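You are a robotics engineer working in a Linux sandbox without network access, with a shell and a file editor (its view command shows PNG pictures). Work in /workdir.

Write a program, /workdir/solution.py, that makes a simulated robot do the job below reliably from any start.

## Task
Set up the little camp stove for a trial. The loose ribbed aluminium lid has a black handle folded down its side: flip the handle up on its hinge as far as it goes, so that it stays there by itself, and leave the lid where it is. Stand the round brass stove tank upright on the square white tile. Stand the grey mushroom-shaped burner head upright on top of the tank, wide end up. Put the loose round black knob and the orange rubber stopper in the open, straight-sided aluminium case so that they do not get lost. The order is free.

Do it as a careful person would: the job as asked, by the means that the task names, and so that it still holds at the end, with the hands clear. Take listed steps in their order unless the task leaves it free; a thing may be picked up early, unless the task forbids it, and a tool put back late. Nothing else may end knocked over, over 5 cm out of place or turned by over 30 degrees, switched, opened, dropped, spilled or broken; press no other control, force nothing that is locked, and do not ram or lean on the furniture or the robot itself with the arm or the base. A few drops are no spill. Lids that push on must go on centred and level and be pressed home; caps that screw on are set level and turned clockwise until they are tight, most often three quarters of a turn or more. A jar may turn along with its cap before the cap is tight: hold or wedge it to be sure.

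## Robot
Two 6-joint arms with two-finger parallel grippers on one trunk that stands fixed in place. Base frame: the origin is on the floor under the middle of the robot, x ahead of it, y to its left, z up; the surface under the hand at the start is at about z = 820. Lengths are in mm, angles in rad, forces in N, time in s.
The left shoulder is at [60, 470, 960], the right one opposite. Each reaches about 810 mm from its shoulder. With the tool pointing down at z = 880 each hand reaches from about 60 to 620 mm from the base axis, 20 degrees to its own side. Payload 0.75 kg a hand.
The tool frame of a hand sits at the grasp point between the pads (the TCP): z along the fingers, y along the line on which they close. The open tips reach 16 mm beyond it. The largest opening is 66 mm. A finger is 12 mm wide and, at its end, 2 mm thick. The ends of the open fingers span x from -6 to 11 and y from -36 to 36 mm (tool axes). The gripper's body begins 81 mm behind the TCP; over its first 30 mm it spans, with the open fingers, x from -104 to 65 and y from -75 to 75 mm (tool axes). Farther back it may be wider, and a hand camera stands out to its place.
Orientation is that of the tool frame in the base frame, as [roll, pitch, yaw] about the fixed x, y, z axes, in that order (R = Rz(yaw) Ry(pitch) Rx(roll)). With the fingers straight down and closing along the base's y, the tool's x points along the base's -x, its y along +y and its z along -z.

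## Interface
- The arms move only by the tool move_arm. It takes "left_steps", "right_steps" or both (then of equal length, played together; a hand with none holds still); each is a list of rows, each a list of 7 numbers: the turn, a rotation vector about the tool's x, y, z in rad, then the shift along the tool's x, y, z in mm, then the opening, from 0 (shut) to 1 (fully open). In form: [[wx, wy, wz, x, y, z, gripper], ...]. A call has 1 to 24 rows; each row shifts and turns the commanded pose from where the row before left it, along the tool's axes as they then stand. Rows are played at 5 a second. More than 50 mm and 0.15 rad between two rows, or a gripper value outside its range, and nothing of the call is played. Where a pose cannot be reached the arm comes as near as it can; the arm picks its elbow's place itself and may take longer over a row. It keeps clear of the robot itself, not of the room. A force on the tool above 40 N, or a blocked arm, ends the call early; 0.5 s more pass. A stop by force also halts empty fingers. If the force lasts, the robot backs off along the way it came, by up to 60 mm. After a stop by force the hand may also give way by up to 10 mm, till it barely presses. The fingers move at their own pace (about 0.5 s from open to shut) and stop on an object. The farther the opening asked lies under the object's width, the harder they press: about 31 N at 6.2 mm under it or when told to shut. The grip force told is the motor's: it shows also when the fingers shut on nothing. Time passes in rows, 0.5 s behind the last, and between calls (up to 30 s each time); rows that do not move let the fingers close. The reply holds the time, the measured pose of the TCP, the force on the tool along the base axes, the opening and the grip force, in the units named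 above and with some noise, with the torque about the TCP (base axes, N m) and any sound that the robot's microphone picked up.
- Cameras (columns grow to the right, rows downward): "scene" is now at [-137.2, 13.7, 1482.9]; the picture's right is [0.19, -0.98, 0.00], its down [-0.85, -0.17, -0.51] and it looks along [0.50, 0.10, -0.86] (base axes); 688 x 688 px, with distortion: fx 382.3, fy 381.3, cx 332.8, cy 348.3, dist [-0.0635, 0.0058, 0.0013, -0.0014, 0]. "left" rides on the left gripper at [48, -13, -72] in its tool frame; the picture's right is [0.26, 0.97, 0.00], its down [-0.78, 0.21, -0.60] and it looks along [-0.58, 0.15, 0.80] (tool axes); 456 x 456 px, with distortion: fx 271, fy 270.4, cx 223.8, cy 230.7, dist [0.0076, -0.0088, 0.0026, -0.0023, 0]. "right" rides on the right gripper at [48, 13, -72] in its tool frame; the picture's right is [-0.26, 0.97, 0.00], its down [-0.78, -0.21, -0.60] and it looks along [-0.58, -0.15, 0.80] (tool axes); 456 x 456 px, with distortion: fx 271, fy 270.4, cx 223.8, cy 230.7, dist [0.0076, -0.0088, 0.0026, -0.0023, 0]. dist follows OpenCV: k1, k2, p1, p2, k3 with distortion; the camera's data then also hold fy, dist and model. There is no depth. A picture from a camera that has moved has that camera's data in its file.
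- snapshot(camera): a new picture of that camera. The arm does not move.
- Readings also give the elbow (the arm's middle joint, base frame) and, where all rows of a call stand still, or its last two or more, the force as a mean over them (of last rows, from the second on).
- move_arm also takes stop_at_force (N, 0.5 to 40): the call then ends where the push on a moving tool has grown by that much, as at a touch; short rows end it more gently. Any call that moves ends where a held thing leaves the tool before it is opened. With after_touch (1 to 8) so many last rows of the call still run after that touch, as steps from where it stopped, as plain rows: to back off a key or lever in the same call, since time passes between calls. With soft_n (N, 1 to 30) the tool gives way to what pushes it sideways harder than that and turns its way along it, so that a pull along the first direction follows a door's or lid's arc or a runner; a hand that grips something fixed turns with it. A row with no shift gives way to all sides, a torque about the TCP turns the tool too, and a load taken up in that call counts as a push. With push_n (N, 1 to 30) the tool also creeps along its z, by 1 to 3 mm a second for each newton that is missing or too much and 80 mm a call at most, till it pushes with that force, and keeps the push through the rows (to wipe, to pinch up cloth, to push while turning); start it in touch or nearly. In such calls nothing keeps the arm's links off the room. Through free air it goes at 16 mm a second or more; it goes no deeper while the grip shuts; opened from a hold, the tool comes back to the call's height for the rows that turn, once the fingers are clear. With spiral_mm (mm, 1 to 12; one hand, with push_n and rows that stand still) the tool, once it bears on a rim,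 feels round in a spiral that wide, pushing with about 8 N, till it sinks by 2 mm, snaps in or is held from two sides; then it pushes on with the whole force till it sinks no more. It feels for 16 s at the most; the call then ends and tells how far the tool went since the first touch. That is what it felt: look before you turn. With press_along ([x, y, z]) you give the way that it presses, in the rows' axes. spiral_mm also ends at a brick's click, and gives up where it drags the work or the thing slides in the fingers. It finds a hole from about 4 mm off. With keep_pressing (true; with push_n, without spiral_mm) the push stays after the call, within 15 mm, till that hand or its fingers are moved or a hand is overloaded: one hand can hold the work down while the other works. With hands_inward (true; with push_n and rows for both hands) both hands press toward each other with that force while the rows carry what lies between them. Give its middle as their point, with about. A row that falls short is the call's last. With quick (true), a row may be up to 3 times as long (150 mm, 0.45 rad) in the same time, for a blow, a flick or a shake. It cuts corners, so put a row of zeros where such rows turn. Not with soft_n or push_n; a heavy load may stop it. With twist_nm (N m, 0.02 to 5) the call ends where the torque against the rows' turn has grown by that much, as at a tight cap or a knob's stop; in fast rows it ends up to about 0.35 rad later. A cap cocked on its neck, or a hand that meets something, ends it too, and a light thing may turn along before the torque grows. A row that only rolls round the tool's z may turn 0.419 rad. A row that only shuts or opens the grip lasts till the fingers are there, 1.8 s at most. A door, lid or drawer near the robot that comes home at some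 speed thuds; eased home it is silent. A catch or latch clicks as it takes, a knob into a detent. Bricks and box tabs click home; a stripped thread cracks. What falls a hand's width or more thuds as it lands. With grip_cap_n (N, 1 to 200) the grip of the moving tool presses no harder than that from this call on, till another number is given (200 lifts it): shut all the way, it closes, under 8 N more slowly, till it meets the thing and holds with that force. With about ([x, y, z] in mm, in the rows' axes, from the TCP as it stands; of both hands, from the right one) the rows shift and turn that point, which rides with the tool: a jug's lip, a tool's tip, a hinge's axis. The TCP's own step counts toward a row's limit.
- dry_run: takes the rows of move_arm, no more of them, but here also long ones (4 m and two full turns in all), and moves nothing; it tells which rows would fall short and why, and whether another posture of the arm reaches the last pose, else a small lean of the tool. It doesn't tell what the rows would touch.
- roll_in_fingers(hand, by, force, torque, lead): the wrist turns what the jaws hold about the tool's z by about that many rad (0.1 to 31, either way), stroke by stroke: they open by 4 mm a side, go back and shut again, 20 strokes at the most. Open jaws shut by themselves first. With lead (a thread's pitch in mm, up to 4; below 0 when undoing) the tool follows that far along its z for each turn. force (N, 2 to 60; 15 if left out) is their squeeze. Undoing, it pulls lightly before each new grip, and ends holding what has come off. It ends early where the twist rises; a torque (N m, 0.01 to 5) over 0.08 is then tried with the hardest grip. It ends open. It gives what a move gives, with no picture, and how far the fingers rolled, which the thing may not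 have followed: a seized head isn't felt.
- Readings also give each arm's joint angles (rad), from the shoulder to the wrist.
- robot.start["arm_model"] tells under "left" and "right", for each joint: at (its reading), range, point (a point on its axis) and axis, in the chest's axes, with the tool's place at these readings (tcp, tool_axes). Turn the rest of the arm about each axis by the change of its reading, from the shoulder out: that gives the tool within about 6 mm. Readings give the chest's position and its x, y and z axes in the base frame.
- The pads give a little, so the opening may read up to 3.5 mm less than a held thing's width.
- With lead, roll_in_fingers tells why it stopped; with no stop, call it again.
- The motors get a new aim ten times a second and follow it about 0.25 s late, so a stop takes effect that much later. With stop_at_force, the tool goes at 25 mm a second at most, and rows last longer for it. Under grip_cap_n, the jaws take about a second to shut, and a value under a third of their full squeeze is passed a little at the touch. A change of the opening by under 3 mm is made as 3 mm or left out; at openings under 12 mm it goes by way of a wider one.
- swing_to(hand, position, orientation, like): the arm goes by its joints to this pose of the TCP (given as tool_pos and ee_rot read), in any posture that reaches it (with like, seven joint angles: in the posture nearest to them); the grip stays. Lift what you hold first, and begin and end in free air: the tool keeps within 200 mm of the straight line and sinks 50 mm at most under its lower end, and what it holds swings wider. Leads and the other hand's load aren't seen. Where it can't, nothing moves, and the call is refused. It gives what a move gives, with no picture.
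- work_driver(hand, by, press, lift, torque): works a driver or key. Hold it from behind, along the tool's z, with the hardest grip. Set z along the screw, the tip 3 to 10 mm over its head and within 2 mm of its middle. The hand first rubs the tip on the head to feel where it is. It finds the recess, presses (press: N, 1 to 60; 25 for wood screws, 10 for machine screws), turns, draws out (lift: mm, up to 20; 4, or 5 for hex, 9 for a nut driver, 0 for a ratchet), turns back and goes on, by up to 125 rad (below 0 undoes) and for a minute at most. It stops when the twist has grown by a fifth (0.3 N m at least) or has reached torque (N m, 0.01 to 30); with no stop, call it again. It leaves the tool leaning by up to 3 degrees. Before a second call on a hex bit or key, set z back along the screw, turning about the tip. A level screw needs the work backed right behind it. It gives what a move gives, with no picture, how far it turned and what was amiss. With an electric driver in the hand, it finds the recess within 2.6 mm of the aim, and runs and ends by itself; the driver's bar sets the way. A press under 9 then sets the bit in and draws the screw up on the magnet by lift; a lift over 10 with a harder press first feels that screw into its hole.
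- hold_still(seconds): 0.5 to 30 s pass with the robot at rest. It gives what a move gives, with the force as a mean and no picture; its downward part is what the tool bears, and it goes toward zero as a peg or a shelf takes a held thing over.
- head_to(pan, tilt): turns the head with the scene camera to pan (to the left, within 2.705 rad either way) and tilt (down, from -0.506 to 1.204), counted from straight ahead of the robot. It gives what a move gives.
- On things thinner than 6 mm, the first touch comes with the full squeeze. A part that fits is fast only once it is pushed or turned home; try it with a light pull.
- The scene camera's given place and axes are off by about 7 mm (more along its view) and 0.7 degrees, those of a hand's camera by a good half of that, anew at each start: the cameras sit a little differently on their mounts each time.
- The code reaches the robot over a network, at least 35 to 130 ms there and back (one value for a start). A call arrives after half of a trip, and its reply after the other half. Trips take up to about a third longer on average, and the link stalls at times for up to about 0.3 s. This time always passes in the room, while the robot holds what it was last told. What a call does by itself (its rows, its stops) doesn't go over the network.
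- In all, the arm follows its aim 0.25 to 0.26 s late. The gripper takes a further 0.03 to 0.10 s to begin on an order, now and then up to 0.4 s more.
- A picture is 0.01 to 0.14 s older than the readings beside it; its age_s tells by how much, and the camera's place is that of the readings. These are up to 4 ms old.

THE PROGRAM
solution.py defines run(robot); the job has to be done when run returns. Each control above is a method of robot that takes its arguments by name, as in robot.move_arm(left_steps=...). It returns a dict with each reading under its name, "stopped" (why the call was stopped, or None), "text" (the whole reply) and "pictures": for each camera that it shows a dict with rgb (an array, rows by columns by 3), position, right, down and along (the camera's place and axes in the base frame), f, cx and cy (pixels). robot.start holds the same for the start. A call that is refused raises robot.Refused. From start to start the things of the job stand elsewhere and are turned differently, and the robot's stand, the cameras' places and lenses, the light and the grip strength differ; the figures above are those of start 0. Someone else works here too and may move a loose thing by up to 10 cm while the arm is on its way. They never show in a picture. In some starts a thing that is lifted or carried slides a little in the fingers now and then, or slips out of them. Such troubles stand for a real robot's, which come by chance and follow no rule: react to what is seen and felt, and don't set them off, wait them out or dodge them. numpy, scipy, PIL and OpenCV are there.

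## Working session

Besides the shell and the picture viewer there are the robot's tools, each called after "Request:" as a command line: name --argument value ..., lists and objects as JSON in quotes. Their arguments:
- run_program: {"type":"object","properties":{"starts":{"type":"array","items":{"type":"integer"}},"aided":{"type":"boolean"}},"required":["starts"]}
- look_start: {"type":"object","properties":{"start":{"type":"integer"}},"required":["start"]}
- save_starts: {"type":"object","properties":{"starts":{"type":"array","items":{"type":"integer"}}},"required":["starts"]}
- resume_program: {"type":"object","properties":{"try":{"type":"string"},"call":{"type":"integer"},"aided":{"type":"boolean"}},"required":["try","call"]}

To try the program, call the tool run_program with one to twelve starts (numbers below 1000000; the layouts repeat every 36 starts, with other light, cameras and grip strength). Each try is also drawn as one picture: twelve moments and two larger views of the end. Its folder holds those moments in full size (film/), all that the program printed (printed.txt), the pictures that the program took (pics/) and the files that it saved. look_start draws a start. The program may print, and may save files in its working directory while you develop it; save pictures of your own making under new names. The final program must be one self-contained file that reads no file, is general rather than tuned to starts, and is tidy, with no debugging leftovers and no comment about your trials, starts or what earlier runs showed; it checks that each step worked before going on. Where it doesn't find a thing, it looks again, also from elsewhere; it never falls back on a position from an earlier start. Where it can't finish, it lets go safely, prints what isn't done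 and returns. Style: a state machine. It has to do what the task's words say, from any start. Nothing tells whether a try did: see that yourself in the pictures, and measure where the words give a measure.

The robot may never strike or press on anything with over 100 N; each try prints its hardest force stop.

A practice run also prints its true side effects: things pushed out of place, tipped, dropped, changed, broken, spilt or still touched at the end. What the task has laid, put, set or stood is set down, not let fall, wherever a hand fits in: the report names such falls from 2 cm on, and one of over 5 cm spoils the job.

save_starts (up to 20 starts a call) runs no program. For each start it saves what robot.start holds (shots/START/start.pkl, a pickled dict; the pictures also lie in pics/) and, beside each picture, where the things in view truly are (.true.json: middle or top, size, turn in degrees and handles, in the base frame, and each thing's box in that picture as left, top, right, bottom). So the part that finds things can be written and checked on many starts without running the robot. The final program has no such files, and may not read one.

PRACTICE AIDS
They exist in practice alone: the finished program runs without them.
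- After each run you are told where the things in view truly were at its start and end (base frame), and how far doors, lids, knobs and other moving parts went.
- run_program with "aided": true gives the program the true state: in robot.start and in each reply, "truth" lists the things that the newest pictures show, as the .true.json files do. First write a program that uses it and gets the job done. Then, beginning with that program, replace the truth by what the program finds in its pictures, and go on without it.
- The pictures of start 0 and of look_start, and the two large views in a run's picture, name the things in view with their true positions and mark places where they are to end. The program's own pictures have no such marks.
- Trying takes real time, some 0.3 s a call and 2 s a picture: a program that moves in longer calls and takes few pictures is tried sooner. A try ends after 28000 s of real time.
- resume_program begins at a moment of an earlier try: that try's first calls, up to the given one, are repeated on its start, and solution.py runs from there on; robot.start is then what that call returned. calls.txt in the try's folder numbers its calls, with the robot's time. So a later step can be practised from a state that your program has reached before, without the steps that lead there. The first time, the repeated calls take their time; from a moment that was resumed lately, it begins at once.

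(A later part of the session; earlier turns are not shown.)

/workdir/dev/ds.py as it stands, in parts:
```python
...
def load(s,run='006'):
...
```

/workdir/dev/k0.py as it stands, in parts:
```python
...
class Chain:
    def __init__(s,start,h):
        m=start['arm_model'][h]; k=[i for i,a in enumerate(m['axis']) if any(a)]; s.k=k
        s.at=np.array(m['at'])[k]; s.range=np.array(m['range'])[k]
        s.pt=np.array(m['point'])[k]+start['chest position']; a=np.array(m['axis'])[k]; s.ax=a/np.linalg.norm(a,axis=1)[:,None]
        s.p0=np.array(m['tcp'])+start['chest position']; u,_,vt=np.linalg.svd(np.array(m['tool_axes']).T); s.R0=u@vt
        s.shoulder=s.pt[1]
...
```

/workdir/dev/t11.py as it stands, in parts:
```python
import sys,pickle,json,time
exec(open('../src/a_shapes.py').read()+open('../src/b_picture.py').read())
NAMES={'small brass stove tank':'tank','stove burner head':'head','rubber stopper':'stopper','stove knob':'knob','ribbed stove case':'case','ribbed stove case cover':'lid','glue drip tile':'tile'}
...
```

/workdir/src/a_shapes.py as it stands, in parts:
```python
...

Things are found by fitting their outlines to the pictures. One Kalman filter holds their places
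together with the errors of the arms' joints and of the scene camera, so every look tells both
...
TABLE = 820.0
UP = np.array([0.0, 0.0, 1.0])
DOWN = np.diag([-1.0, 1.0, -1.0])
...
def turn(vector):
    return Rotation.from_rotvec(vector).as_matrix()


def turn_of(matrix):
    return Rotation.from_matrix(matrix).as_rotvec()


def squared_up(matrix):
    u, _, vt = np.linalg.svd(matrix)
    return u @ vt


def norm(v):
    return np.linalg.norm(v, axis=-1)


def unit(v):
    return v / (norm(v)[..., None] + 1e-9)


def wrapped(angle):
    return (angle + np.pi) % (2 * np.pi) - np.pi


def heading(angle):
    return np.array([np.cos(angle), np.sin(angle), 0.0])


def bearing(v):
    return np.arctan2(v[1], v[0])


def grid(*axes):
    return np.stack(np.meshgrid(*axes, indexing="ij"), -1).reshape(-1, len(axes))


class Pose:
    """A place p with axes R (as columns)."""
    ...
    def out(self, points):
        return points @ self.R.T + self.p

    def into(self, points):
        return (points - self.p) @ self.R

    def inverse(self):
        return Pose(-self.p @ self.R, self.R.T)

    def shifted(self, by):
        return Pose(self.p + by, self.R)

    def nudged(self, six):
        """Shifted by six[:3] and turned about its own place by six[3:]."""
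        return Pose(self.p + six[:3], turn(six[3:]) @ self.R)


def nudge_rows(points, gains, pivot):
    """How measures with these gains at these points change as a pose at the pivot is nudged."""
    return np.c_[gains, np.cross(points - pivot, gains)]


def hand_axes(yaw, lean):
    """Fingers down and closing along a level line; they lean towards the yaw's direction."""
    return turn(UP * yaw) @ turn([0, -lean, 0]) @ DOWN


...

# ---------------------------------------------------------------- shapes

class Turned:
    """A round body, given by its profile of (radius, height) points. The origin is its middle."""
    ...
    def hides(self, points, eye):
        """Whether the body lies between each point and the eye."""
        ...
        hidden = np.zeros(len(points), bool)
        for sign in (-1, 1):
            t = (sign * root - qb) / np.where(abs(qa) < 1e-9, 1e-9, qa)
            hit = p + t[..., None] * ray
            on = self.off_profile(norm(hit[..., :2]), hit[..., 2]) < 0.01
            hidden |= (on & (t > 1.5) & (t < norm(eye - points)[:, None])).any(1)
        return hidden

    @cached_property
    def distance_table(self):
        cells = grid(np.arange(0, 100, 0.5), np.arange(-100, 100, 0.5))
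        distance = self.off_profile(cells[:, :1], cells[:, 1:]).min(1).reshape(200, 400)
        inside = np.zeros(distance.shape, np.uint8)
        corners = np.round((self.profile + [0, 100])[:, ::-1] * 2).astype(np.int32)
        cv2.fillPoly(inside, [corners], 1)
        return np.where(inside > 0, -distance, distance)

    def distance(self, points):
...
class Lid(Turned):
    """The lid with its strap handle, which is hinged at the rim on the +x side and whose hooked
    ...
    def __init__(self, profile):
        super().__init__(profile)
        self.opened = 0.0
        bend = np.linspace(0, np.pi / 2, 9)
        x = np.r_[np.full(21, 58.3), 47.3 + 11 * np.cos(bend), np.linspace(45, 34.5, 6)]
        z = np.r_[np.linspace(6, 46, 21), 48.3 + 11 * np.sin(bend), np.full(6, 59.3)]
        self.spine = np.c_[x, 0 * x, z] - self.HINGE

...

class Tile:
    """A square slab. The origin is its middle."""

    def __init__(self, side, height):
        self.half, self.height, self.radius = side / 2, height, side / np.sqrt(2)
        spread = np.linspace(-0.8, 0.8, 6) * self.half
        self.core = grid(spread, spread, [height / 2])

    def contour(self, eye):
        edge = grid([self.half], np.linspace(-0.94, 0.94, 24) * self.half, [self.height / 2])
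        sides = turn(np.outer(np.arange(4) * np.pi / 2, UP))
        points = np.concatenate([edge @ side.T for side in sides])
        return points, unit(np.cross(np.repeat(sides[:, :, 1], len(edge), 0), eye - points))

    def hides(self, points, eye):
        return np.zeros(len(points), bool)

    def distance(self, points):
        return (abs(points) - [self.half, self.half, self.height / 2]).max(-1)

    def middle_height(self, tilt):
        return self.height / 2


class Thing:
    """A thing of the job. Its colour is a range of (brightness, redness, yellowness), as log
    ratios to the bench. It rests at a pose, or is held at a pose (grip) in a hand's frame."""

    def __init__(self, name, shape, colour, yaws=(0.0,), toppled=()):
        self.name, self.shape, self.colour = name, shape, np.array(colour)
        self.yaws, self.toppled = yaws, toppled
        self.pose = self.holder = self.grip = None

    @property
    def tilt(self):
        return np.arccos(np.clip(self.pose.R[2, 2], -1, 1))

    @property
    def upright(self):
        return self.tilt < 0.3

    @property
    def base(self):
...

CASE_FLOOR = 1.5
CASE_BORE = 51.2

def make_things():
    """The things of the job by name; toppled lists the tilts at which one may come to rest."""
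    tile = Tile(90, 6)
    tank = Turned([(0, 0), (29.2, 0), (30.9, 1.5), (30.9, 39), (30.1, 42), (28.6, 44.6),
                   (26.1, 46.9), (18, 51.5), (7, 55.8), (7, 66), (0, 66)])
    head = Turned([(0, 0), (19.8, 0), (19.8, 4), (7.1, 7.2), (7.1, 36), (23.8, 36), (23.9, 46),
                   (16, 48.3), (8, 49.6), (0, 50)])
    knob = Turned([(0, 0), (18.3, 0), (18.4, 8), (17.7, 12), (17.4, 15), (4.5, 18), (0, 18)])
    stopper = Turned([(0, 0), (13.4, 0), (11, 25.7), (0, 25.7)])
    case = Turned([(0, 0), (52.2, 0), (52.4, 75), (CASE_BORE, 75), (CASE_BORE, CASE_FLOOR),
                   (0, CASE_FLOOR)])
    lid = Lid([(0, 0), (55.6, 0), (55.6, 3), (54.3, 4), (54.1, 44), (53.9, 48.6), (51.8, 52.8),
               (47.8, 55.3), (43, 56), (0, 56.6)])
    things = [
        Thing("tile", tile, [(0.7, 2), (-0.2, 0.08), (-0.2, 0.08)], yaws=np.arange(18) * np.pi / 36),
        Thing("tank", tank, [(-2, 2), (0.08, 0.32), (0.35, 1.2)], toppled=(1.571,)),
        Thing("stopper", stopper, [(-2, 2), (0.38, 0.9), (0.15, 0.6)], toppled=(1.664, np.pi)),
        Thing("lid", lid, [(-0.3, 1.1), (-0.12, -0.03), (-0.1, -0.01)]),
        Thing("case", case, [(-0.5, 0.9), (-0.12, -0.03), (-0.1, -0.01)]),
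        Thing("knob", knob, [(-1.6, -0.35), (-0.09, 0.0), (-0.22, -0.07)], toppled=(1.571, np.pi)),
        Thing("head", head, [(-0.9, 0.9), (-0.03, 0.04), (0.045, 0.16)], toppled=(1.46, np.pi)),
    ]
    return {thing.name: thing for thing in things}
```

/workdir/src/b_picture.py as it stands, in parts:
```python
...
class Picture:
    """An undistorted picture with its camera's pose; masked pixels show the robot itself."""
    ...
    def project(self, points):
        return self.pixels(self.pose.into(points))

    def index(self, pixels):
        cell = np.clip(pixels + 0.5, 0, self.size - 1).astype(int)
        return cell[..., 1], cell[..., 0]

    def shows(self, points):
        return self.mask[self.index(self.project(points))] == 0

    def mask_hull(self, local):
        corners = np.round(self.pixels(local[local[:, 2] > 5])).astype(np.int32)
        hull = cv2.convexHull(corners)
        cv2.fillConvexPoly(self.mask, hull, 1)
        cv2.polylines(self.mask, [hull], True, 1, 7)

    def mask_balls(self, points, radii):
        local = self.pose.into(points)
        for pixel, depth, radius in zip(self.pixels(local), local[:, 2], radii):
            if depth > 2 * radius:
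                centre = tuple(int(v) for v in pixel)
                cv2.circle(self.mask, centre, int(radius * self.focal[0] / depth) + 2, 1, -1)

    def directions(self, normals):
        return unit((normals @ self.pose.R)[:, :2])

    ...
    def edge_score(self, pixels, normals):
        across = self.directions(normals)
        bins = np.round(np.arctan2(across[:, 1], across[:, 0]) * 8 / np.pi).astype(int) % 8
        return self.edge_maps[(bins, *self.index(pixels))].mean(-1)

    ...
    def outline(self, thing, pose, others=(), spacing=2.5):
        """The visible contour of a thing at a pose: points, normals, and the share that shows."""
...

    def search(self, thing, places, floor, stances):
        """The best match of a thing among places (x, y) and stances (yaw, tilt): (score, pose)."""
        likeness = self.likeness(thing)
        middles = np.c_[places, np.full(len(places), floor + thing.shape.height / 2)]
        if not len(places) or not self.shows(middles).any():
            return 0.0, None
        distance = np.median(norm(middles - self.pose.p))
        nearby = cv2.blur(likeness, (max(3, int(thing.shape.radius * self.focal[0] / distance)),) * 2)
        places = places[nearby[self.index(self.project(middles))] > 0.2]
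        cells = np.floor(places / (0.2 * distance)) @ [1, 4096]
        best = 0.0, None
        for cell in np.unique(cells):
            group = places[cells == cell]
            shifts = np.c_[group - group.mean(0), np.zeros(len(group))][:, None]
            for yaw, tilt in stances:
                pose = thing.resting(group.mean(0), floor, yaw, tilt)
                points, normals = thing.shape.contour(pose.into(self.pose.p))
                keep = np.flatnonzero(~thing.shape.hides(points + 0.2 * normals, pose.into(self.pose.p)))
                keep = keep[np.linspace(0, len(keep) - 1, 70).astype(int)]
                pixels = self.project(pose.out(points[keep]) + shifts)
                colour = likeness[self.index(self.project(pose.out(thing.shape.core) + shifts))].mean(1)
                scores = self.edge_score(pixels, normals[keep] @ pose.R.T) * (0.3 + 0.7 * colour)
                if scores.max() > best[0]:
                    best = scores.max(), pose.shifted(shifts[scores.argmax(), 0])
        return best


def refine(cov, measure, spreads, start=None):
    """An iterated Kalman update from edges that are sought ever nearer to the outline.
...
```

View /workdir/tmp/a.png

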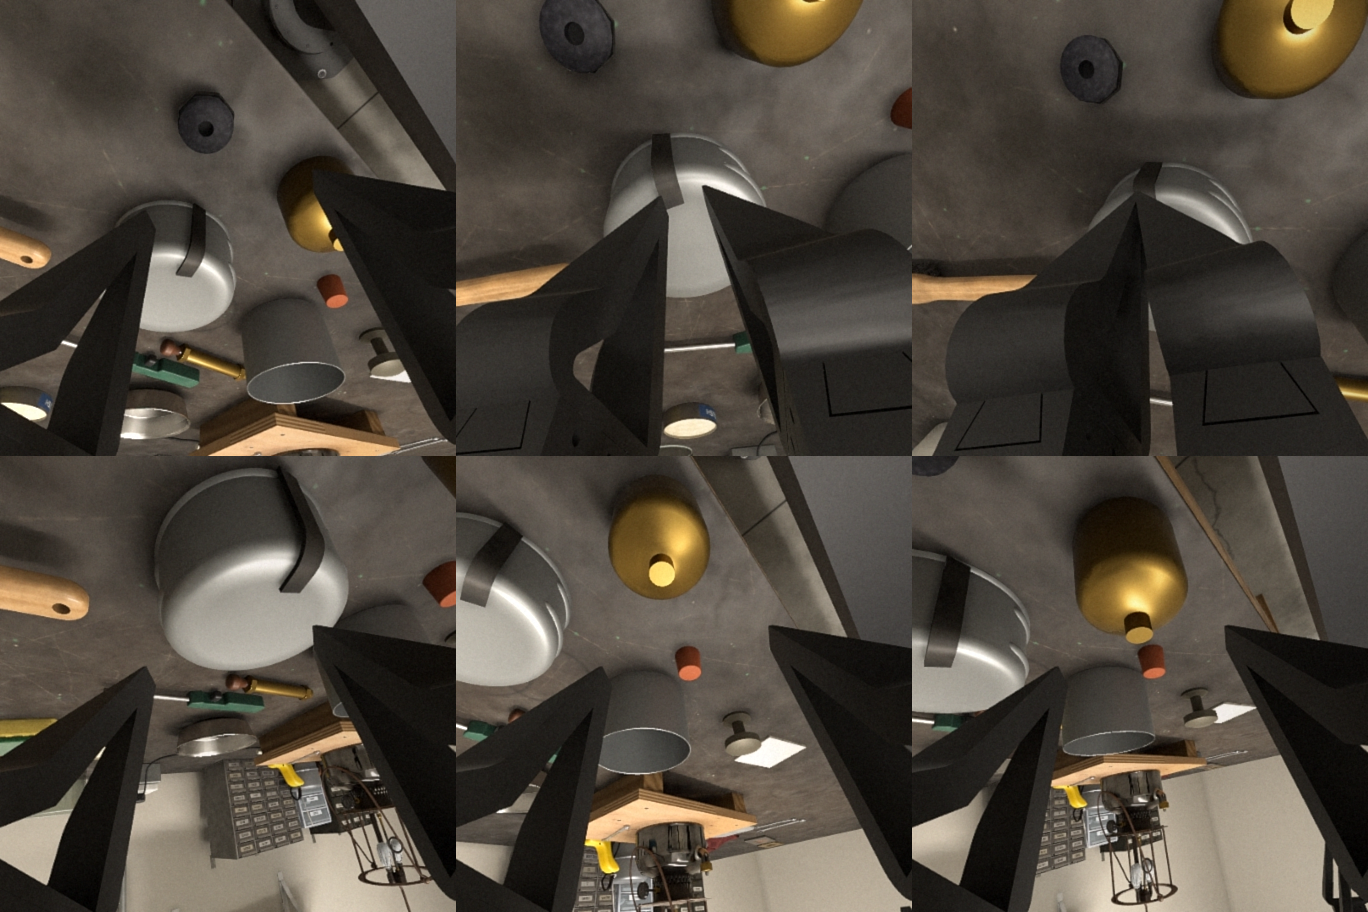

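```bash
cd /workdir; python3 - <<'E'
import re
s=open('src/a_shapes.py').read()
old=s[s.index('def hand_axes'):s.index('# ---------------------------------------------------------------- shapes')]
new='''def hand_axes(yaw, lean=0.0, side=0.0):
    """Fingers down, leaning along the yaw's direction and to its side; takes arrays as well."""
    yaw, lean, side = np.broadcast_arrays(yaw, lean, side)
    return turn(yaw[..., None] * UP) @ turn(np.stack([side, -lean, 0 * yaw], -1)) @ DOWN


def hand_angles(axes):
    """The inverse of hand_axes."""
    m = axes @ DOWN
    yaw = np.arctan2(m[1, 0] - m[0, 1], m[0, 0] + m[1, 1])
    side, back, _ = turn_of(turn(-yaw * UP) @ m)
    return np.array([yaw, -back, side])


def carried(points, places, axes):
    """The points of a body at each of many poses."""
    return points @ axes.swapaxes(-1, -2) + places[..., None, :]


def over(value, limit):
    return np.maximum(value - limit, 0)


def minimise(cost, low, high, count=300, rounds=10):
    """An evolutionary search in a box; cost takes many samples at once. Returns (cost, sample)."""
    random = np.random.default_rng(0)
    low, high = np.array(low, float), np.array(high, float)
    samples = random.uniform(low, high, (4 * count, len(low)))
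    costs = np.concatenate([cost(part) for part in np.split(samples, 4)])
    for jitter in 0.05 * 0.7 ** np.arange(rounds):
        best = np.argsort(costs)[:count // 10]
        a, b, c = samples[random.choice(best, (3, count))]
        fresh = a + random.uniform(0, 0.8, (count, 1)) * (b - c)
        fresh = np.clip(fresh + jitter * (high - low) * random.normal(size=a.shape), low, high)
        samples, costs = np.r_[samples[best], fresh], np.r_[costs[best], cost(fresh)]
    return costs.min(), samples[costs.argmin()]


'''
s=s.replace(old,new)
s=s.replace('''def heading(angle):
    return np.array([np.cos(angle), np.sin(angle), 0.0])


def bearing(v):
    return np.arctan2(v[1], v[0])
''','''def bearing(v):
    return np.arctan2(v[..., 1], v[..., 0])
''')
old=s[s.index('        bend = np.linspace(0, np.pi / 2, 9)'):s.index('class Tile:')]
new='''        bend = np.linspace(0, np.pi / 2, 7)
        x = np.r_[np.full(14, 58.3), 47.3 + 11 * np.cos(bend), np.linspace(44.5, 34.5, 5)]
        z = np.r_[np.linspace(7, 45, 14), 48.3 + 11 * np.sin(bend), np.full(5, 59.3)]
        spine = np.c_[x, 0 * x, z] - self.HINGE
        along, across = unit(np.gradient(spine, axis=0)), np.array([0.0, 1.0, 0.0])
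        tip = spine[-1] + np.linspace(-4, 4, 8)[:, None] * across
        self.strap = np.r_[spine + self.HALF_WIDTH * across, spine - self.HALF_WIDTH * across, tip]
        self.outwards = np.repeat([across, -across, along[-1]], [len(spine), len(spine), len(tip)], 0)
        self.tangents = np.r_[along, along, np.tile(across, (len(tip), 1))]

    def hinge(self, opened):
        """The strap's frame in the lid's."""
        return Pose(self.HINGE - UP * self.height / 2, turn([0, opened, 0]))


'''
s=s.replace(old,new)
old=s[s.index('class Thing:'):s.index('    @property\n    def tilt')]
new='''Hold = namedtuple("Hold", "height depth width")
Seat = namedtuple("Seat", "radius height")


class Thing:
    """A thing of the job. It rests at a pose, or is held at a pose (grip) in a hand's frame.
    colour: ranges of brightness, redness and yellowness, as log ratios to the bench.
    hold:   at which height of it the pads bear, how far behind their tips, and its width there.
    seat:   where other things can rest on it or in it.
    yaws, toppled: the turns that look different, and the tilts at which it may lie."""

    def __init__(self, name, shape, colour, hold=None, seat=None, yaws=(0.0,), toppled=()):
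        self.name, self.shape, self.colour = name, shape, np.array(colour)
        self.hold, self.seat, self.yaws, self.toppled = hold, seat, yaws, toppled
        self.pose = self.holder = self.grip = None
        self.missing, self.dropped = True, False

'''
s=s.replace(old,new)
old=s[s.index('CASE_FLOOR = 1.5'):]
new='''def make_things():
    """The things of the job by name, those that are easiest to tell first."""
    tank = Turned([(0, 0), (29.2, 0), (30.9, 1.5), (30.9, 39), (30.1, 42), (28.6, 44.6),
                   (26.1, 46.9), (18, 51.5), (7, 55.8), (7, 66), (0, 66)])
    head = Turned([(0, 0), (19.8, 0), (19.8, 4), (7.1, 7.2), (7.1, 36), (23.8, 36), (23.9, 46),
                   (16, 48.3), (8, 49.6), (0, 50)])
    knob = Turned([(0, 0), (18.3, 0), (18.4, 8), (17.7, 12), (17.4, 15), (4.5, 18), (0, 18)])
    stopper = Turned([(0, 0), (13.4, 0), (11, 25.7), (0, 25.7)])
    case = Turned([(0, 0), (52.2, 0), (52.4, 75), (51.2, 75), (51.2, 1.5), (0, 1.5)])
    lid = Lid([(0, 0), (55.6, 0), (55.6, 3), (54.3, 4), (54.1, 44), (53.9, 48.6), (51.8, 52.8),
               (47.8, 55.3), (43, 56), (0, 56.6)])
    things = [
        Thing("tile", Tile(90, 6), [(0.7, 2), (-0.2, 0.08), (-0.2, 0.08)],
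              seat=Seat(45, 6), yaws=np.arange(18) * np.pi / 36),
        Thing("tank", tank, [(-2, 2), (0.08, 0.32), (0.35, 1.2)],
              hold=Hold(27, 6, 61.8), seat=Seat(7, 66), toppled=(1.571,)),
        Thing("lid", lid, [(-0.3, 1.1), (-0.12, -0.03), (-0.1, -0.01)], seat=Seat(45, 56.3)),
        Thing("case", case, [(-0.5, 0.9), (-0.12, -0.03), (-0.1, -0.01)], seat=Seat(42, 1.5)),
        Thing("stopper", stopper, [(-2, 2), (0.38, 0.9), (0.15, 0.6)],
              hold=Hold(15, 4, 24.6), toppled=(1.664, np.pi)),
        Thing("knob", knob, [(-1.6, -0.35), (-0.09, 0.0), (-0.22, -0.07)],
              hold=Hold(10, 3, 36.4), toppled=(1.571, np.pi)),
        Thing("head", head, [(-0.9, 0.9), (-0.03, 0.04), (0.045, 0.16)],
              hold=Hold(38, 12, 47.7), toppled=(1.46, np.pi)),
    ]
    return {thing.name: thing for thing in things}


'''
s=s.replace(old,new)
open('src/a_shapes.py','w').write(s)
E
cat > src/c_arm.py <<'E'
# ---------------------------------------------------------------- arms

class Trouble(Exception):
    """A step did not work; the job goes on from a fresh look."""


def lofted(step, across, *sections):
    """Points over the sides of a solid, from its sections (z, x0, x1, y0, y1) in falling z."""
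    sections = np.array(sections, float)
    z = np.linspace(sections[0, 0], sections[-1, 0], 2 + int(np.ptp(sections[:, 0]) / step))
    x0, x1, y0, y1 = (np.interp(-z, -sections[:, 0], column) for column in sections.T[1:])
    square = grid(*[np.linspace(0, 1, across)] * 2)
    u, v = square[(abs(square - 0.5) > 0.49).any(1)].T[:, :, None]
    return np.stack([x0 + u * (x1 - x0), y0 + v * (y1 - y0), z + 0 * u], -1).reshape(-1, 3)


def paired(points, gap):
    """The points of one finger, measured from its pad, for both fingers."""
    one = points + [0, gap / 2, 0]
    return [one, one * [1, -1, 1]]


TIP = np.array([3.0, 0.0, 16.4])
WIDEST = 66.0
FINGER = [lofted(3, 3, (16.4, -1.8, 7.9, 0, 2.3), (-35, -20.5, 18.3, 5, 24), (-57, -28.5, 18, 7, 25)),
          lofted(3, 2, (-35, 0, 18.3, 5, 24), (-42, 0, 24, 6, 25), (-54, 0, 25, 7, 25),
                 (-66, -20, 20, 7, 25))]
FINGER_EDGES = [np.linspace((8.4, 3.37, 13.84), (15.57, 18.48, -21.41), 24),
                np.linspace((-2.76, 0.18, 13.79), (-21.07, 5.25, -36.71), 24),
                np.linspace((5.95, -0.09, 16.38), (0.14, -0.09, 16.43), 6)]
PALM = np.r_[lofted(30, 9, (-81, -25, 25, -75, 75), (-111, -25, 25, -75, 75)),
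             lofted(35, 4, (-100, -104, -58, -24, 24), (-135, -104, -58, -24, 24)),
             lofted(40, 3, (-115, -40, 40, -40, 40), (-235, -35, 35, -35, 35))]
CAMERA_BOX = lofted(25, 5, (-68, 43, 67, -12, 12), (-92, 43, 67, -12, 12))


class Arm:
    """An arm with its hand and camera. Its error is what the readings miss: six joint offsets, a
    shift of the base, and a last nudge of the hand that changes with posture and load."""
    TRAIL = np.array([2.5, 11, 5.5, 5, 3.5, 4]) / 1000  # friction keeps each joint so far behind
    REACH = 584.0  # from the shoulder to the wrist
    WRIST = 200.0  # from the wrist to the grasp point
    ROLL = 2.6

    def __init__(self, robot, side):
        self.robot, self.side = robot, side
        model, chest = robot.start["arm_model"][side], np.array(robot.start["chest position"])
        self.joints = [i for i, axis in enumerate(model["axis"]) if any(axis)]
        self.zero = np.array(model["at"])[self.joints]
        self.axes = unit(np.array(model["axis"])[self.joints])
        self.points = np.array(model["point"])[self.joints] + chest
        self.tool = Pose(model["tcp"] + chest, squared_up(np.array(model["tool_axes"]).T))
        self.shoulder = self.points[1]
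        self.error, self.trail = np.zeros(15), np.zeros(6)
        self.opening, self.held = WIDEST, None
        self.read(robot.start)
        self.q_seen = self.q
        told = Picture(robot.start["pictures"][side]).told
        self.mount = self.told_mount = self.chain(self.q)[0].inverse() @ told
        self.mount_cov = None

    def read(self, reply):
        axes = Rotation.from_euler("xyz", reply[f"{self.side}_ee_rot"]).as_matrix()
        angles = np.array(reply[f"{self.side}_joint angles"])[self.joints]
        self.q = self.solve(Pose(reply[f"{self.side}_tool_pos"], axes), angles, np.zeros(15))
        self.gap = reply[f"{self.side}_finger_gap"]

    def chain(self, q):
        """The tool's pose at joint angles q, how each joint nudges it, and the joints' places."""
        link, axes, points = Pose(np.zeros(3)), [], []
        for axis, point, R in zip(self.axes, self.points, turn(self.axes * (q - self.zero)[:, None])):
            axes.append(link.R @ axis)
            points.append(link.out(point))
            link = link @ Pose(point - R @ point, R)
        tool = link @ self.tool
        return tool, np.c_[np.cross(axes, tool.p - points), axes].T, np.array(points)

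    def hand_at(self, q, error):
        """The hand's true pose, and how each part of the error nudges it."""
        tool, jacobian, _ = self.chain(q + error[:6])
        return tool.shifted(error[6:9]).nudged(error[9:]), np.c_[jacobian, np.eye(6, 3), np.eye(6)]

    @property
    def hand(self):
        return self.hand_at(self.q, self.error)[0]

    def solve(self, goal, q, error):
        scale = np.repeat([1.0, self.WRIST], 3)
        for _ in range(30):
            hand, jacobian = self.hand_at(q, error)
            miss = scale * np.r_[goal.p - hand.p, turn_of(goal.R @ hand.R.T)]
            if norm(miss) < 0.02:
                break
            rows = scale[:, None] * jacobian[:, :6]
            step = np.linalg.solve(rows.T @ rows + 10 * np.eye(6), rows.T @ miss)
            q = q + step * min(1, 0.4 / abs(step).max())
        return q

    def stretch(self, places, axes):
        return norm(places - self.WRIST * axes[..., 2] - self.shoulder)

    def radial(self, places):
        return bearing(places - self.shoulder)

    def reachable(self, pose):
        """The pose, drawn level towards the shoulder as far as the reach demands."""
        wrist = pose.p - self.WRIST * pose.R[:, 2] - self.shoulder
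        level = np.sqrt(max(self.REACH ** 2 - wrist[2] ** 2, 0))
        return pose.shifted(-unit(wrist * [1, 1, 0]) * over(norm(wrist[:2]), level))

    def cloud(self, gap):
        """Points over the hand, in its own frame."""
        camera = CAMERA_BOX + [0, self.told_mount.p[1], 0]
        return np.concatenate([*paired(np.concatenate(FINGER), gap), PALM, camera])

    def balls(self):
        """Balls that cover the arm and the hand: middles and radii."""
        shoulder, elbow, wrist = self.chain(self.q + self.error[:6])[2][[1, 2, 4]]
        links = np.r_[np.linspace(shoulder, elbow, 12), np.linspace(elbow, wrist, 12)]
        hand = self.hand.out(self.cloud(self.gap)[::3])
        sizes = np.where(self.hand.into(hand)[:, 2] < -60, 20, 6)
        return np.r_[links, hand], np.r_[np.full(len(links), 45), sizes]

    # ---- motion

    def line(self, start, goal, pace):
        """Poses along a straight way, eased at both ends, at most pace mm apart."""
        ends = np.array([np.r_[pose.p, hand_angles(pose.R)] for pose in (start, goal)])
        ends[:, 3] = wrapped(ends[:, 3] - self.radial(ends[:, :3]))
        span = ends[1] - ends[0]
        turning = norm(span[3:]) + abs(np.diff(self.radial(ends[:, :3]))[0])
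        count = int(1.5 * max(norm(span[:3]) / pace, turning / 0.11)) + 1
        t = np.linspace(0, 1, count + 1)[1:, None]
        way = ends[0] + t * t * (3 - 2 * t) * span
        axes = hand_axes(way[:, 3] + self.radial(way[:, :3]), way[:, 4], way[:, 5])
        return [self.reachable(Pose(place, R)) for place, R in zip(way[:, :3], axes)]

    def play(self, steps, **options):
        rows = [[float(v) for v in (*turn_of(step.R), *step.p, self.opening / WIDEST)] for step in steps]
        for first in range(0, len(rows), 24):
            reply = self.robot.move_arm(**{f"{self.side}_steps": rows[first:first + 24]}, **options)
            self.read(reply)
            if reply["stopped"]:
                self.trail = np.zeros(6)
                raise Trouble(f"the {self.side} arm stopped: {reply['stopped']}")

    def follow(self, path):
        """Takes the true hand along a path; each joint's command leads by what it trails."""
        before, q, trail = self.q, self.q, self.trail
        commands = [self.chain(q + trail)[0]]
        for pose in path:
            step = self.solve(pose, q, self.error) - q
            q, trail = q + step, np.clip(trail + 10 * step, -self.TRAIL, self.TRAIL)
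            commands.append(self.chain(q + trail)[0])
        self.play([a.inverse() @ b for a, b in zip(commands, commands[1:] + commands[-1:])])
        trail = np.clip(q + trail - self.q, -self.TRAIL, self.TRAIL)
        moving = (self.q - before) * np.sign(trail) > 0.001
        self.trail = np.where(moving, np.sign(trail) * self.TRAIL, trail)

    def go(self, goal, pace=30, within=4.0, tries=3):
        """Goes straight to a pose and corrects what friction leaves. Returns the last miss."""
        goal = self.reachable(goal)
        for _ in range(tries):
            self.follow(self.line(self.hand, goal, pace))
            miss = norm(goal.p - self.hand.p)
            if miss < within:
                break
        return miss

    def open_to(self, opening, **options):
        self.opening = min(opening, WIDEST)
        self.play([Pose(np.zeros(3))] * 3, **options)

    # ---- what the hand's camera shows of the hand itself

    def finger_edges(self, eye):
        points, normals = [], []
        for line in FINGER_EDGES:
            for edge, inside in zip(paired(line, self.gap), paired(np.array([-5, 8, -30]), self.gap)):
                normal = unit(np.cross(edge[-1] - edge[0], eye - edge))
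                points.append(edge)
                normals.append(normal * np.sign(((edge - inside) * normal).sum(1))[:, None])
        return np.concatenate(points), np.concatenate(normals)

    def find_mount(self, picture):
        """Fits the camera's place on the hand to the edges of the empty fingers."""
        picture.pose = self.mount
        points, normals = self.finger_edges(self.mount.p)
        if self.mount_cov is None:
            def cost(shifts):
                return (0.0003 * (shifts ** 2).sum(1)
                        - picture.darker_inside(points - shifts[:, None], normals, 2.5).mean(1))
            self.mount = self.mount.shifted(minimise(cost, [-10] * 3, [10] * 3)[1])
            self.mount_cov = np.diag([2.5] * 3 + [0.004] * 3) ** 2

        def measure(change, spread):
            picture.pose = self.mount.nudged(change)
            edges = picture.edges(points, normals, spread)
            return [(-nudge_rows(points, edges.gains, picture.pose.p), edges)]

        change, self.mount_cov = refine(self.mount_cov, measure, (2.5, 1.5, 1, 1))
        self.mount = self.mount.nudged(change)

    def mask_fingers(self, picture):
        for part in FINGER:
            for finger in paired(part, self.gap):
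                picture.mask_hull(self.mount.into(finger))

    def find_grip(self, picture):
        """Fits the held thing's pose in the hand; seeks it wider if it has slid. Tells success."""
        thing, picture.pose = self.held, self.mount
        grip, support = picture.fit(thing, thing.grip, [2, 1, 2, 0.02, 0.06, 0.02])
        if support < 0.6:
            points, normals, _ = picture.outline(thing, thing.grip)

            def cost(slides):
                axes = turn(slides[:, 3:] * [0, 1, 0])
                moved = carried(points - thing.grip.p, thing.grip.p + slides[:, :3], axes)
                return -picture.edge_score(picture.project(moved), normals)

            slide = minimise(cost, [-15, -1, -6, -0.5], [15, 1, 22, 0.5])[1]
            slid = thing.grip.nudged(np.r_[slide[:3], 0, slide[3], 0])
            grip, support = max((grip, support), picture.fit(thing, slid, [4, 1, 4, 0.03, 0.15, 0.03]),
                                key=lambda fit: fit[1])
        if support > 0.45:
            thing.grip = grip
        return support > 0.45


E
cat > src/d_world.py <<'E'
# ---------------------------------------------------------------- the world

Fit = namedtuple("Fit", "change cov support")


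class World:
    """What is known of the things, the arms and the scene camera, as one Kalman filter."""
    SCENE_SPREAD = np.r_[7, 7, 7, np.radians([0.8] * 3)]
    ARM_SPREAD = np.r_[np.radians([1.0, 1.3, 0.8, 2.5, 2.5, 2.8]), 3, 3, 3]
    NUDGE_SPREAD = np.r_[1.2, 1.2, 1.2, np.radians([0.3] * 3)]
    BENCH = np.array([[170, -420], [620, 520]])
    SUPPORT = 0.5  # the share of an outline that must lie on edges for a thing to count as seen

    def __init__(self, robot):
        self.robot, self.things = robot, make_things()
        self.arms = {side: Arm(robot, side) for side in ("left", "right")}
        self.scene_error = np.zeros(6)
        arm = np.r_[self.ARM_SPREAD, self.NUDGE_SPREAD]
        spreads = {"scene": self.SCENE_SPREAD, "left": arm, "right": arm,
                   **{name: np.ones(6) for name in self.things}}
        ends = np.cumsum([len(spread) for spread in spreads.values()])
        self.slots = {name: slice(end - len(spreads[name]), end) for name, end in zip(spreads, ends)}
        self.cov = np.diag(np.concatenate(list(spreads.values())) ** 2)
        self.seen = []

    @property
    def resting(self):
        return [thing for thing in self.things.values() if thing.pose and not thing.holder]

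    def put(self, thing, pose, spread):
        """Starts anew on a thing that rests at about this pose."""
        slot = self.slots[thing.name]
        self.cov[slot] = self.cov[:, slot] = 0
        self.cov[slot, slot] = np.diag([spread, spread, 0.1, 0.002, 0.002, 0.15]) ** 2
        thing.pose = pose

    def loosen(self, thing, by):
        """Allows for a thing's having been nudged."""
        slot = self.slots[thing.name]
        self.cov[slot, slot] += np.diag([by, by, 0, 0, 0, by / 50]) ** 2

    def drift(self, arm):
        """The hand's last nudge fades as the posture changes."""
        keep = 0.95 * np.exp(-norm(arm.q - arm.q_seen) / 0.5)
        slot = slice(self.slots[arm.side].stop - 6, self.slots[arm.side].stop)
        self.cov[slot] *= keep
        self.cov[:, slot] *= keep
        self.cov[slot, slot] += (1 - keep ** 2) * np.diag(self.NUDGE_SPREAD ** 2)
        arm.error[9:] *= keep
        arm.q_seen = arm.q

    def aim(self, camera, picture, change):
        """Sets the picture's pose for a change of the state. Returns the point about which the
        camera is nudged, and how the state nudges it."""
        slot, jacobian = self.slots[camera], np.zeros((6, len(self.cov)))
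        if camera == "scene":
            picture.pose, jacobian[:, slot] = picture.told.nudged(self.scene_error + change[slot]), np.eye(6)
            return picture.pose.p, jacobian
        arm = self.arms[camera]
        hand, jacobian[:, slot] = arm.hand_at(arm.q, arm.error + change[slot])
        picture.pose = hand @ arm.mount
        return hand.p, jacobian

    def rough_change(self, camera, picture, things):
        """While a hand's error is little known: the change that lays all things on their images."""
        change = np.zeros(len(self.cov))
        pivot, jacobian = self.aim(camera, picture, change)
        cov = jacobian @ self.cov @ jacobian.T
        if camera == "scene" or not things or np.trace(cov[3:, 3:]) < 0.018 ** 2:
            return change
        root = np.linalg.cholesky(cov + np.diag([25, 25, 0, 0, 0, 0]))
        models = []
        for thing in things:
            points, normals, _ = picture.outline(thing, thing.pose, spacing=9)
            likeness = cv2.GaussianBlur(picture.likeness(thing), (0, 0), 4)
            models.append((thing.pose.out(thing.shape.core[::2]), likeness, points, normals))

        def cost(samples):
            nudges = samples @ root.T
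            back, total = turn(-nudges[:, 3:]), 0.01 * (samples ** 2).sum(1)
            places = pivot - (back @ (pivot + nudges[:, :3])[..., None])[..., 0]
            for core, likeness, points, normals in models:
                total -= 0.5 * likeness[picture.index(picture.project(carried(core, places, back)))].mean(1)
                if len(points):
                    total -= picture.edge_score(picture.project(carried(points, places, back)), normals)
            return total

        sample = minimise(cost, [-3] * 6, [3] * 6, count=800, rounds=14)[1]
        return self.cov @ jacobian.T @ np.linalg.solve(cov, root @ sample)

    def fit(self, camera, picture, things, start=None):
        solids, support = [thing for thing in self.things.values() if thing.pose], {}

        def measure(change, spread):
            pivot, jacobian = self.aim(camera, picture, change)
            for thing in things:
                slot = self.slots[thing.name]
                pose = thing.pose.nudged(change[slot])
                points, normals, _ = picture.outline(thing, pose, solids)
                support[thing] = 0.0
                if len(points) > 8:
                    edges = picture.edges(points, normals, spread)
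                    rows = -nudge_rows(points, edges.gains, pivot) @ jacobian
                    rows[:, slot] = nudge_rows(points, edges.gains, pose.p)
                    support[thing] = edges.matched.mean()
                    yield rows, edges

        spreads = (2, 1.3, 1, 1) if camera == "scene" else (4, 3, 2, 1.3, 1, 1)
        return Fit(*refine(self.cov, measure, spreads, start), support)

    def accept(self, camera, picture, fit):
        self.cov = (fit.cov + fit.cov.T) / 2
        self.scene_error += fit.change[self.slots["scene"]]
        for side, arm in self.arms.items():
            arm.error += fit.change[self.slots[side]]
        for thing in self.resting:
            thing.pose = thing.pose.nudged(fit.change[self.slots[thing.name]])
        for thing in fit.support:
            thing.missing = thing.dropped = False
            self.seen.append(thing)
        self.prepare(camera, picture)

    def prepare(self, camera, picture):
        self.aim(camera, picture, np.zeros(len(self.cov)))
        for arm in self.arms.values():
            if arm.held:
                arm.held.pose = arm.hand @ arm.held.grip

    def rests_on(self, thing, other):
        return (other is not thing and other.seat and thing.apart(other) < other.seat.radius
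                and abs(thing.base - other.base - other.seat.height) < 2)

    def floors(self, thing, places):
        """Sorts places by what the thing could rest on there: pairs of height and places."""
        free = np.ones(len(places), bool)
        for other in self.resting:
            if other is thing or other.missing or thing.pose and self.rests_on(other, thing):
                continue
            apart = norm(places - other.pose.p[:2])
            if other.seat and other.upright and thing.hold:
                yield other.base + other.seat.height, places[apart < other.seat.radius]
            free &= apart > 0.7 * (other.shape.radius + (thing.shape.radius if other.shape.height > 10 else 0))
        yield TABLE, places[free]

    def seek(self, camera, picture, thing):
        """Looks for a thing that is not where it was thought to be."""
        step = 3.0 if camera == "scene" else 1.5
        places = grid(*(np.arange(low, high, step) for low, high in self.BENCH.T))
        if thing.pose and not thing.dropped:
            places = places[norm(places - thing.pose.p[:2]) < 130]
        stances = [(yaw, 0.0) for yaw in thing.yaws]
        for tilt in thing.toppled if thing.pose else ():
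            stances += [(yaw, tilt) for yaw in np.arange(1 if tilt == np.pi else 24) * np.pi / 12]
        score, pose = max((picture.search(thing, some, floor, stances)
                           for floor, some in self.floors(thing, places)), key=lambda found: found[0])
        if score < 0.2:
            return
        before, cov = thing.pose, self.cov.copy()
        riders = [other for other in self.resting if before and self.rests_on(other, thing)]
        if before and isinstance(thing.shape, Lid):
            pose = Pose(pose.p, before.R)
        self.put(thing, pose, 30 if camera == "scene" else 10)
        fit = self.fit(camera, picture, [thing])
        if fit.support[thing] < self.SUPPORT + 0.1:
            thing.pose, self.cov = before, cov
            return self.prepare(camera, picture)
        self.accept(camera, picture, fit)
        for rider in riders:
            self.put(rider, rider.pose.shifted(thing.pose.p - before.p), 3)

    def look(self, camera, data=None):
        """Takes in a picture. Afterwards, seen lists the things that it showed."""
        picture = Picture(data or self.robot.snapshot(camera=camera)["pictures"][camera])
        self.seen, arm = [], self.arms.get(camera)
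        if arm:
            arm.q = arm.solve(picture.told @ arm.told_mount.inverse(), arm.q, np.zeros(15))
            self.drift(arm)
            if arm.gap > 30 and arm.gap > arm.opening - 1:
                arm.find_mount(picture)
            arm.mask_fingers(picture)
            if arm.held and arm.find_grip(picture):
                self.seen.append(arm.held)
        self.prepare(camera, picture)
        for other in self.arms.values():
            if other is not arm:
                picture.mask_balls(*other.balls())
        for thing in self.resting:
            self.loosen(thing, 0.2)
        solids = [thing for thing in self.things.values() if thing.pose]
        shares = {thing: picture.outline(thing, thing.pose, solids)[2] for thing in self.resting}
        things = [thing for thing, share in shares.items() if share > 0.2 and not thing.dropped]
        start = self.rough_change(camera, picture, things)
        fit = self.fit(camera, picture, things, start)
        while things and min(fit.support.values()) < self.SUPPORT:
            things.remove(min(things, key=fit.support.get))
            fit = self.fit(camera, picture, things, start if things else None)
        self.accept(camera, picture, fit)
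        for thing, share in shares.items():
            thing.missing |= share > 0.45 and thing not in things
        for thing in self.things.values():
            if thing.missing and not thing.holder:
                self.seek(camera, picture, thing)
        return picture

    def find_strap(self, picture, yaw_range, opened_range):
        """Fits the lid's turn and the strap's angle. Tells whether the strap showed clearly."""
        lid = self.things["lid"]
        shape, eye = lid.shape, picture.pose.p

        def cost(samples):
            yaws = turn(samples[:, :1] * UP) @ lid.pose.R
            axes = yaws @ turn(samples[:, 1:] * [0, 1, 0])
            points = carried(shape.strap, lid.pose.p + yaws @ shape.hinge(0).p, axes)
            normals = np.cross(shape.tangents @ axes.swapaxes(1, 2), eye - points)
            normals *= np.sign((normals * (shape.outwards @ axes.swapaxes(1, 2))).sum(2))[..., None]
            hidden = shape.hides(lid.pose.into(points.reshape(-1, 3)), lid.pose.into(eye))
            shown = picture.shows(points) & ~hidden.reshape(len(samples), -1)
            return -(picture.darker_inside(points, normals, 1.5) * shown).sum(1) / (shown.sum(1) + 15)

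        least, (yaw, opened) = minimise(cost, [-yaw_range, opened_range[0]], [yaw_range, opened_range[1]],
                                        count=150, rounds=6)
        self.strap_score = -least
        if least < -0.3:
            lid.pose, shape.opened = lid.pose.nudged([0, 0, 0, 0, 0, yaw]), opened
        return least < -0.3


E
python3 - <<'E'
s=open('/workdir/src/b_picture.py').read()
s=s.replace("return unit((normals @ self.pose.R)[:, :2])","return unit((normals @ self.pose.R)[..., :2])")
s=s.replace('''    @cached_property
    def edge_maps(self):''','''    def darker_inside(self, points, normals, apart):
        """From -1 to 1, how clearly the picture is darker inside a contour than outside it."""
        pixels, across = self.project(points), apart * self.directions(normals)
        outside, inside = (cv2.remap(self.tones, (pixels + side).astype(np.float32), None, cv2.INTER_LINEAR,
                                     borderMode=cv2.BORDER_REPLICATE).mean(-1) for side in (across, -across))
        return (outside - inside) / (abs(outside - inside) + 12)

    @cached_property
    def edge_maps(self):''')
s=s.replace('''    def search(self, thing, places''','''    def fit(self, thing, pose, spread):
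        """Fits one thing's pose by its outline. Returns it, and the share that lies on edges."""
        support = [0.0]

        def measure(change, reach):
            points, normals, _ = self.outline(thing, pose.nudged(change))
            if len(points) > 8:
                edges = self.edges(points, normals, reach)
                support.append(edges.matched.mean())
                yield nudge_rows(points, edges.gains, pose.p), edges

        change, _ = refine(np.diag(spread) ** 2, measure, (5, 3, 2, 1.3, 1, 1))
        return pose.nudged(change), support[-1]

    def search(self, thing, places''')
open('/workdir/src/b_picture.py','w').write(s)
E
cat > dev/lib.py <<'E'
import sys,pickle,json,time,glob,os
ROOT='/workdir/'
exec(''.join(open(f).read() for f in sorted(glob.glob(ROOT+'src/*.py'))))
np.set_printoptions(linewidth=200,suppress=True,precision=2)
NAMES={'small brass stove tank':'tank','stove burner head':'head','rubber stopper':'stopper','stove knob':'knob','ribbed stove case':'case','ribbed stove case cover':'lid','glue drip tile':'tile'}
class Fake:
    Refused=RuntimeError
    def __init__(s,st): s.start=st
def truth_of(s): return {NAMES[t['name']]:np.array(t['centre']) for c in('scene','left','right') for t in json.load(open(ROOT+f'shots/{s}/pics/000_{c}.true.json'))['things'] if t['name'] in NAMES}
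def start_of(s): return pickle.load(open(ROOT+f'shots/{s}/start.pkl','rb'))
E
cat > dev/u1.py <<'E'
from lib import *
mounts=pickle.load(open('mounts.pkl','rb'))
M={'left':[48.27,-12.89,-71.94],'right':[48.29,12.73,-72.59]}
for s in range(int(sys.argv[1]),int(sys.argv[2])):
    st=start_of(s); tr=truth_of(s); t0=time.time(); w=World(Fake(st)); out=f'{s:2d}'
    for c in('scene','left','right'):
        pic=w.look(c,st['pictures'][c])
        if c=='scene':
            ok=w.find_strap(pic,np.pi,(0,0)); out+=' strap %.2f %.0f'%(w.strap_score,np.degrees(bearing(w.things['lid'].pose.R[:,0]))%360)
        e=[norm(t.pose.p[:2]-tr[n][:2]) if t.pose else 999 for n,t in w.things.items()]
        out+=f' | {c[0]} seen {len(w.seen)} miss {[n for n,t in w.things.items() if t.missing]} err {max(e):.0f}'
        if c!='scene': out+=' mnt %.1f'%norm(w.arms[c].mount.p-M[c]-mounts[s,c][:3])
    print(out,'%.1fs'%(time.time()-t0),flush=True)
E
cd dev; export OMP_NUM_THREADS=1; (python3 u1.py 0 18 > ../tmp/o1.txt 2>&1 &) ; python3 u1.py 18 36 > ../tmp/o2.txt 2>&1; sleep 3; cat ../tmp/o1.txt ../tmp/o2.txt
```

```text
 0 strap 0.62 192 | s seen 7 miss [] err 6 | l seen 6 miss [] err 8 mnt 0.2 | r seen 5 miss [] err 9 mnt 0.6 7.3s
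 1 strap 0.62 191 | s seen 7 miss [] err 20 | l seen 6 miss [] err 15 mnt 0.3 | r seen 5 miss [] err 13 mnt 0.4 6.5s
 2 strap 0.61 191 | s seen 7 miss [] err 11 | l seen 4 miss [] err 12 mnt 0.4 | r seen 5 miss [] err 12 mnt 0.4 5.9s
 3 strap 0.26 0 | s seen 7 miss [] err 210 | l seen 4 miss ['lid'] err 219 mnt 0.5 | r seen 4 miss ['lid'] err 218 mnt 6.2 6.2s
 4 strap 0.64 192 | s seen 7 miss [] err 10 | l seen 7 miss [] err 8 mnt 0.8 | r seen 5 miss [] err 7 mnt 0.5 6.1s
 5 strap 0.63 192 | s seen 7 miss [] err 15 | l seen 6 miss [] err 15 mnt 0.5 | r seen 4 miss [] err 10 mnt 0.8 6.6s
 6 strap 0.63 192 | s seen 7 miss [] err 14 | l seen 4 miss [] err 7 mnt 0.3 | r seen 4 miss [] err 9 mnt 0.5 6.6s
 7 strap 0.64 192 | s seen 7 miss [] err 9 | l seen 6 miss [] err 7 mnt 0.4 | r seen 4 miss [] err 7 mnt 0.5 7.2s
 8 strap 0.61 192 | s seen 7 miss [] err 6 | l seen 5 miss [] err 10 mnt 0.3 | r seen 4 miss [] err 7 mnt 0.5 6.7s
 9 strap 0.62 192 | s seen 7 miss [] err 7 | l seen 6 miss [] err 6 mnt 0.6 | r seen 4 miss ['stopper'] err 5 mnt 0.2 7.6s
10 strap 0.63 191 | s seen 7 miss [] err 7 | l seen 6 miss [] err 10 mnt 0.3 | r seen 3 miss [] err 5 mnt 3.7 6.4s
11 strap 0.62 192 | s seen 6 miss ['case'] err 999 | l seen 5 miss [] err 12 mnt 0.5 | r seen 4 miss [] err 7 mnt 0.2 5.0s
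12 strap 0.62 192 | s seen 7 miss [] err 7 | l seen 6 miss [] err 8 mnt 8.3 | r seen 4 miss [] err 8 mnt 0.1 4.8s
13 strap 0.64 192 | s seen 6 miss ['case'] err 999 | l seen 5 miss [] err 6 mnt 0.5 | r seen 4 miss [] err 6 mnt 0.3 4.9s
14 strap 0.63 193 | s seen 7 miss [] err 15 | l seen 5 miss [] err 8 mnt 5.4 | r seen 4 miss [] err 7 mnt 0.3 4.7s
15 strap 0.62 192 | s seen 7 miss [] err 15 | l seen 6 miss [] err 14 mnt 9.3 | r seen 4 miss [] err 12 mnt 0.6 4.9s
16 strap 0.63 192 | s seen 6 miss ['case'] err 999 | l seen 5 miss [] err 12 mnt 0.5 | r seen 4 miss [] err 9 mnt 0.6 4.7s
17 strap 0.65 192 | s seen 7 miss [] err 10 | l seen 6 miss [] err 6 mnt 0.3 | r seen 6 miss [] err 4 mnt 0.2 4.9s
18 strap 0.63 191 | s seen 7 miss [] err 13 | l seen 5 miss [] err 14 mnt 10.3 | r seen 5 miss [] err 10 mnt 0.4 7.9s
19 strap 0.62 192 | s seen 7 miss [] err 13 | l seen 6 miss [] err 13 mnt 0.4 | r seen 4 miss [] err 8 mnt 0.2 7.5s
20 strap 0.64 192 | s seen 7 miss [] err 10 | l seen 6 miss [] err 9 mnt 0.4 | r seen 5 miss [] err 8 mnt 0.3 5.9s
21 strap 0.62 192 | s seen 7 miss [] err 26 | l seen 5 miss [] err 13 mnt 0.5 | r seen 4 miss [] err 14 mnt 0.2 6.8s
22 strap 0.63 192 | s seen 7 miss [] err 11 | l seen 4 miss [] err 6 mnt 0.1 | r seen 4 miss [] err 8 mnt 0.1 6.3s
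23 strap 0.63 192 | s seen 7 miss [] err 10 | l seen 5 miss [] err 6 mnt 0.6 | r seen 4 miss [] err 5 mnt 0.1 7.5s
24 strap 0.63 193 | s seen 7 miss [] err 6 | l seen 6 miss [] err 6 mnt 0.7 | r seen 4 miss [] err 7 mnt 0.2 7.5s
25 strap 0.63 192 | s seen 7 miss [] err 11 | l seen 5 miss [] err 6 mnt 0.1 | r seen 4 miss [] err 6 mnt 8.5 7.1s
26 strap 0.64 191 | s seen 7 miss [] err 16 | l seen 6 miss [] err 9 mnt 0.7 | r seen 4 miss [] err 6 mnt 8.3 7.7s
27 strap 0.62 192 | s seen 7 miss [] err 5 | l seen 7 miss [] err 4 mnt 0.6 | r seen 4 miss [] err 4 mnt 0.1 7.9s
28 strap 0.62 192 | s seen 6 miss ['case'] err 999 | l seen 6 miss [] err 13 mnt 0.2 | r seen 4 miss [] err 10 mnt 0.1 6.3s
29 strap 0.64 191 | s seen 7 miss [] err 10 | l seen 5 miss [] err 7 mnt 0.3 | r seen 3 miss [] err 7 mnt 0.3 4.5s
30 strap 0.64 192 | s seen 7 miss [] err 2 | l seen 6 miss [] err 4 mnt 0.8 | r seen 5 miss [] err 5 mnt 0.2 5.5s
31 strap 0.63 193 | s seen 7 miss [] err 15 | l seen 6 miss [] err 10 mnt 0.1 | r seen 1 miss [] err 11 mnt 0.1 4.6s
32 strap 0.64 192 | s seen 7 miss [] err 5 | l seen 6 miss [] err 6 mnt 0.3 | r seen 5 miss [] err 7 mnt 0.2 5.4s
33 strap 0.61 192 | s seen 6 miss ['case'] err 999 | l seen 4 miss [] err 8 mnt 0.1 | r seen 4 miss [] err 8 mnt 0.2 4.7s
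34 strap 0.63 193 | s seen 7 miss [] err 5 | l seen 5 miss [] err 6 mnt 0.1 | r seen 5 miss [] err 6 mnt 0.1 4.8s
35 strap 0.62 190 | s seen 7 miss [] err 4 | l seen 6 miss [] err 5 mnt 9.2 | r seen 4 miss [] err 4 mnt 0.2 4.8s
```

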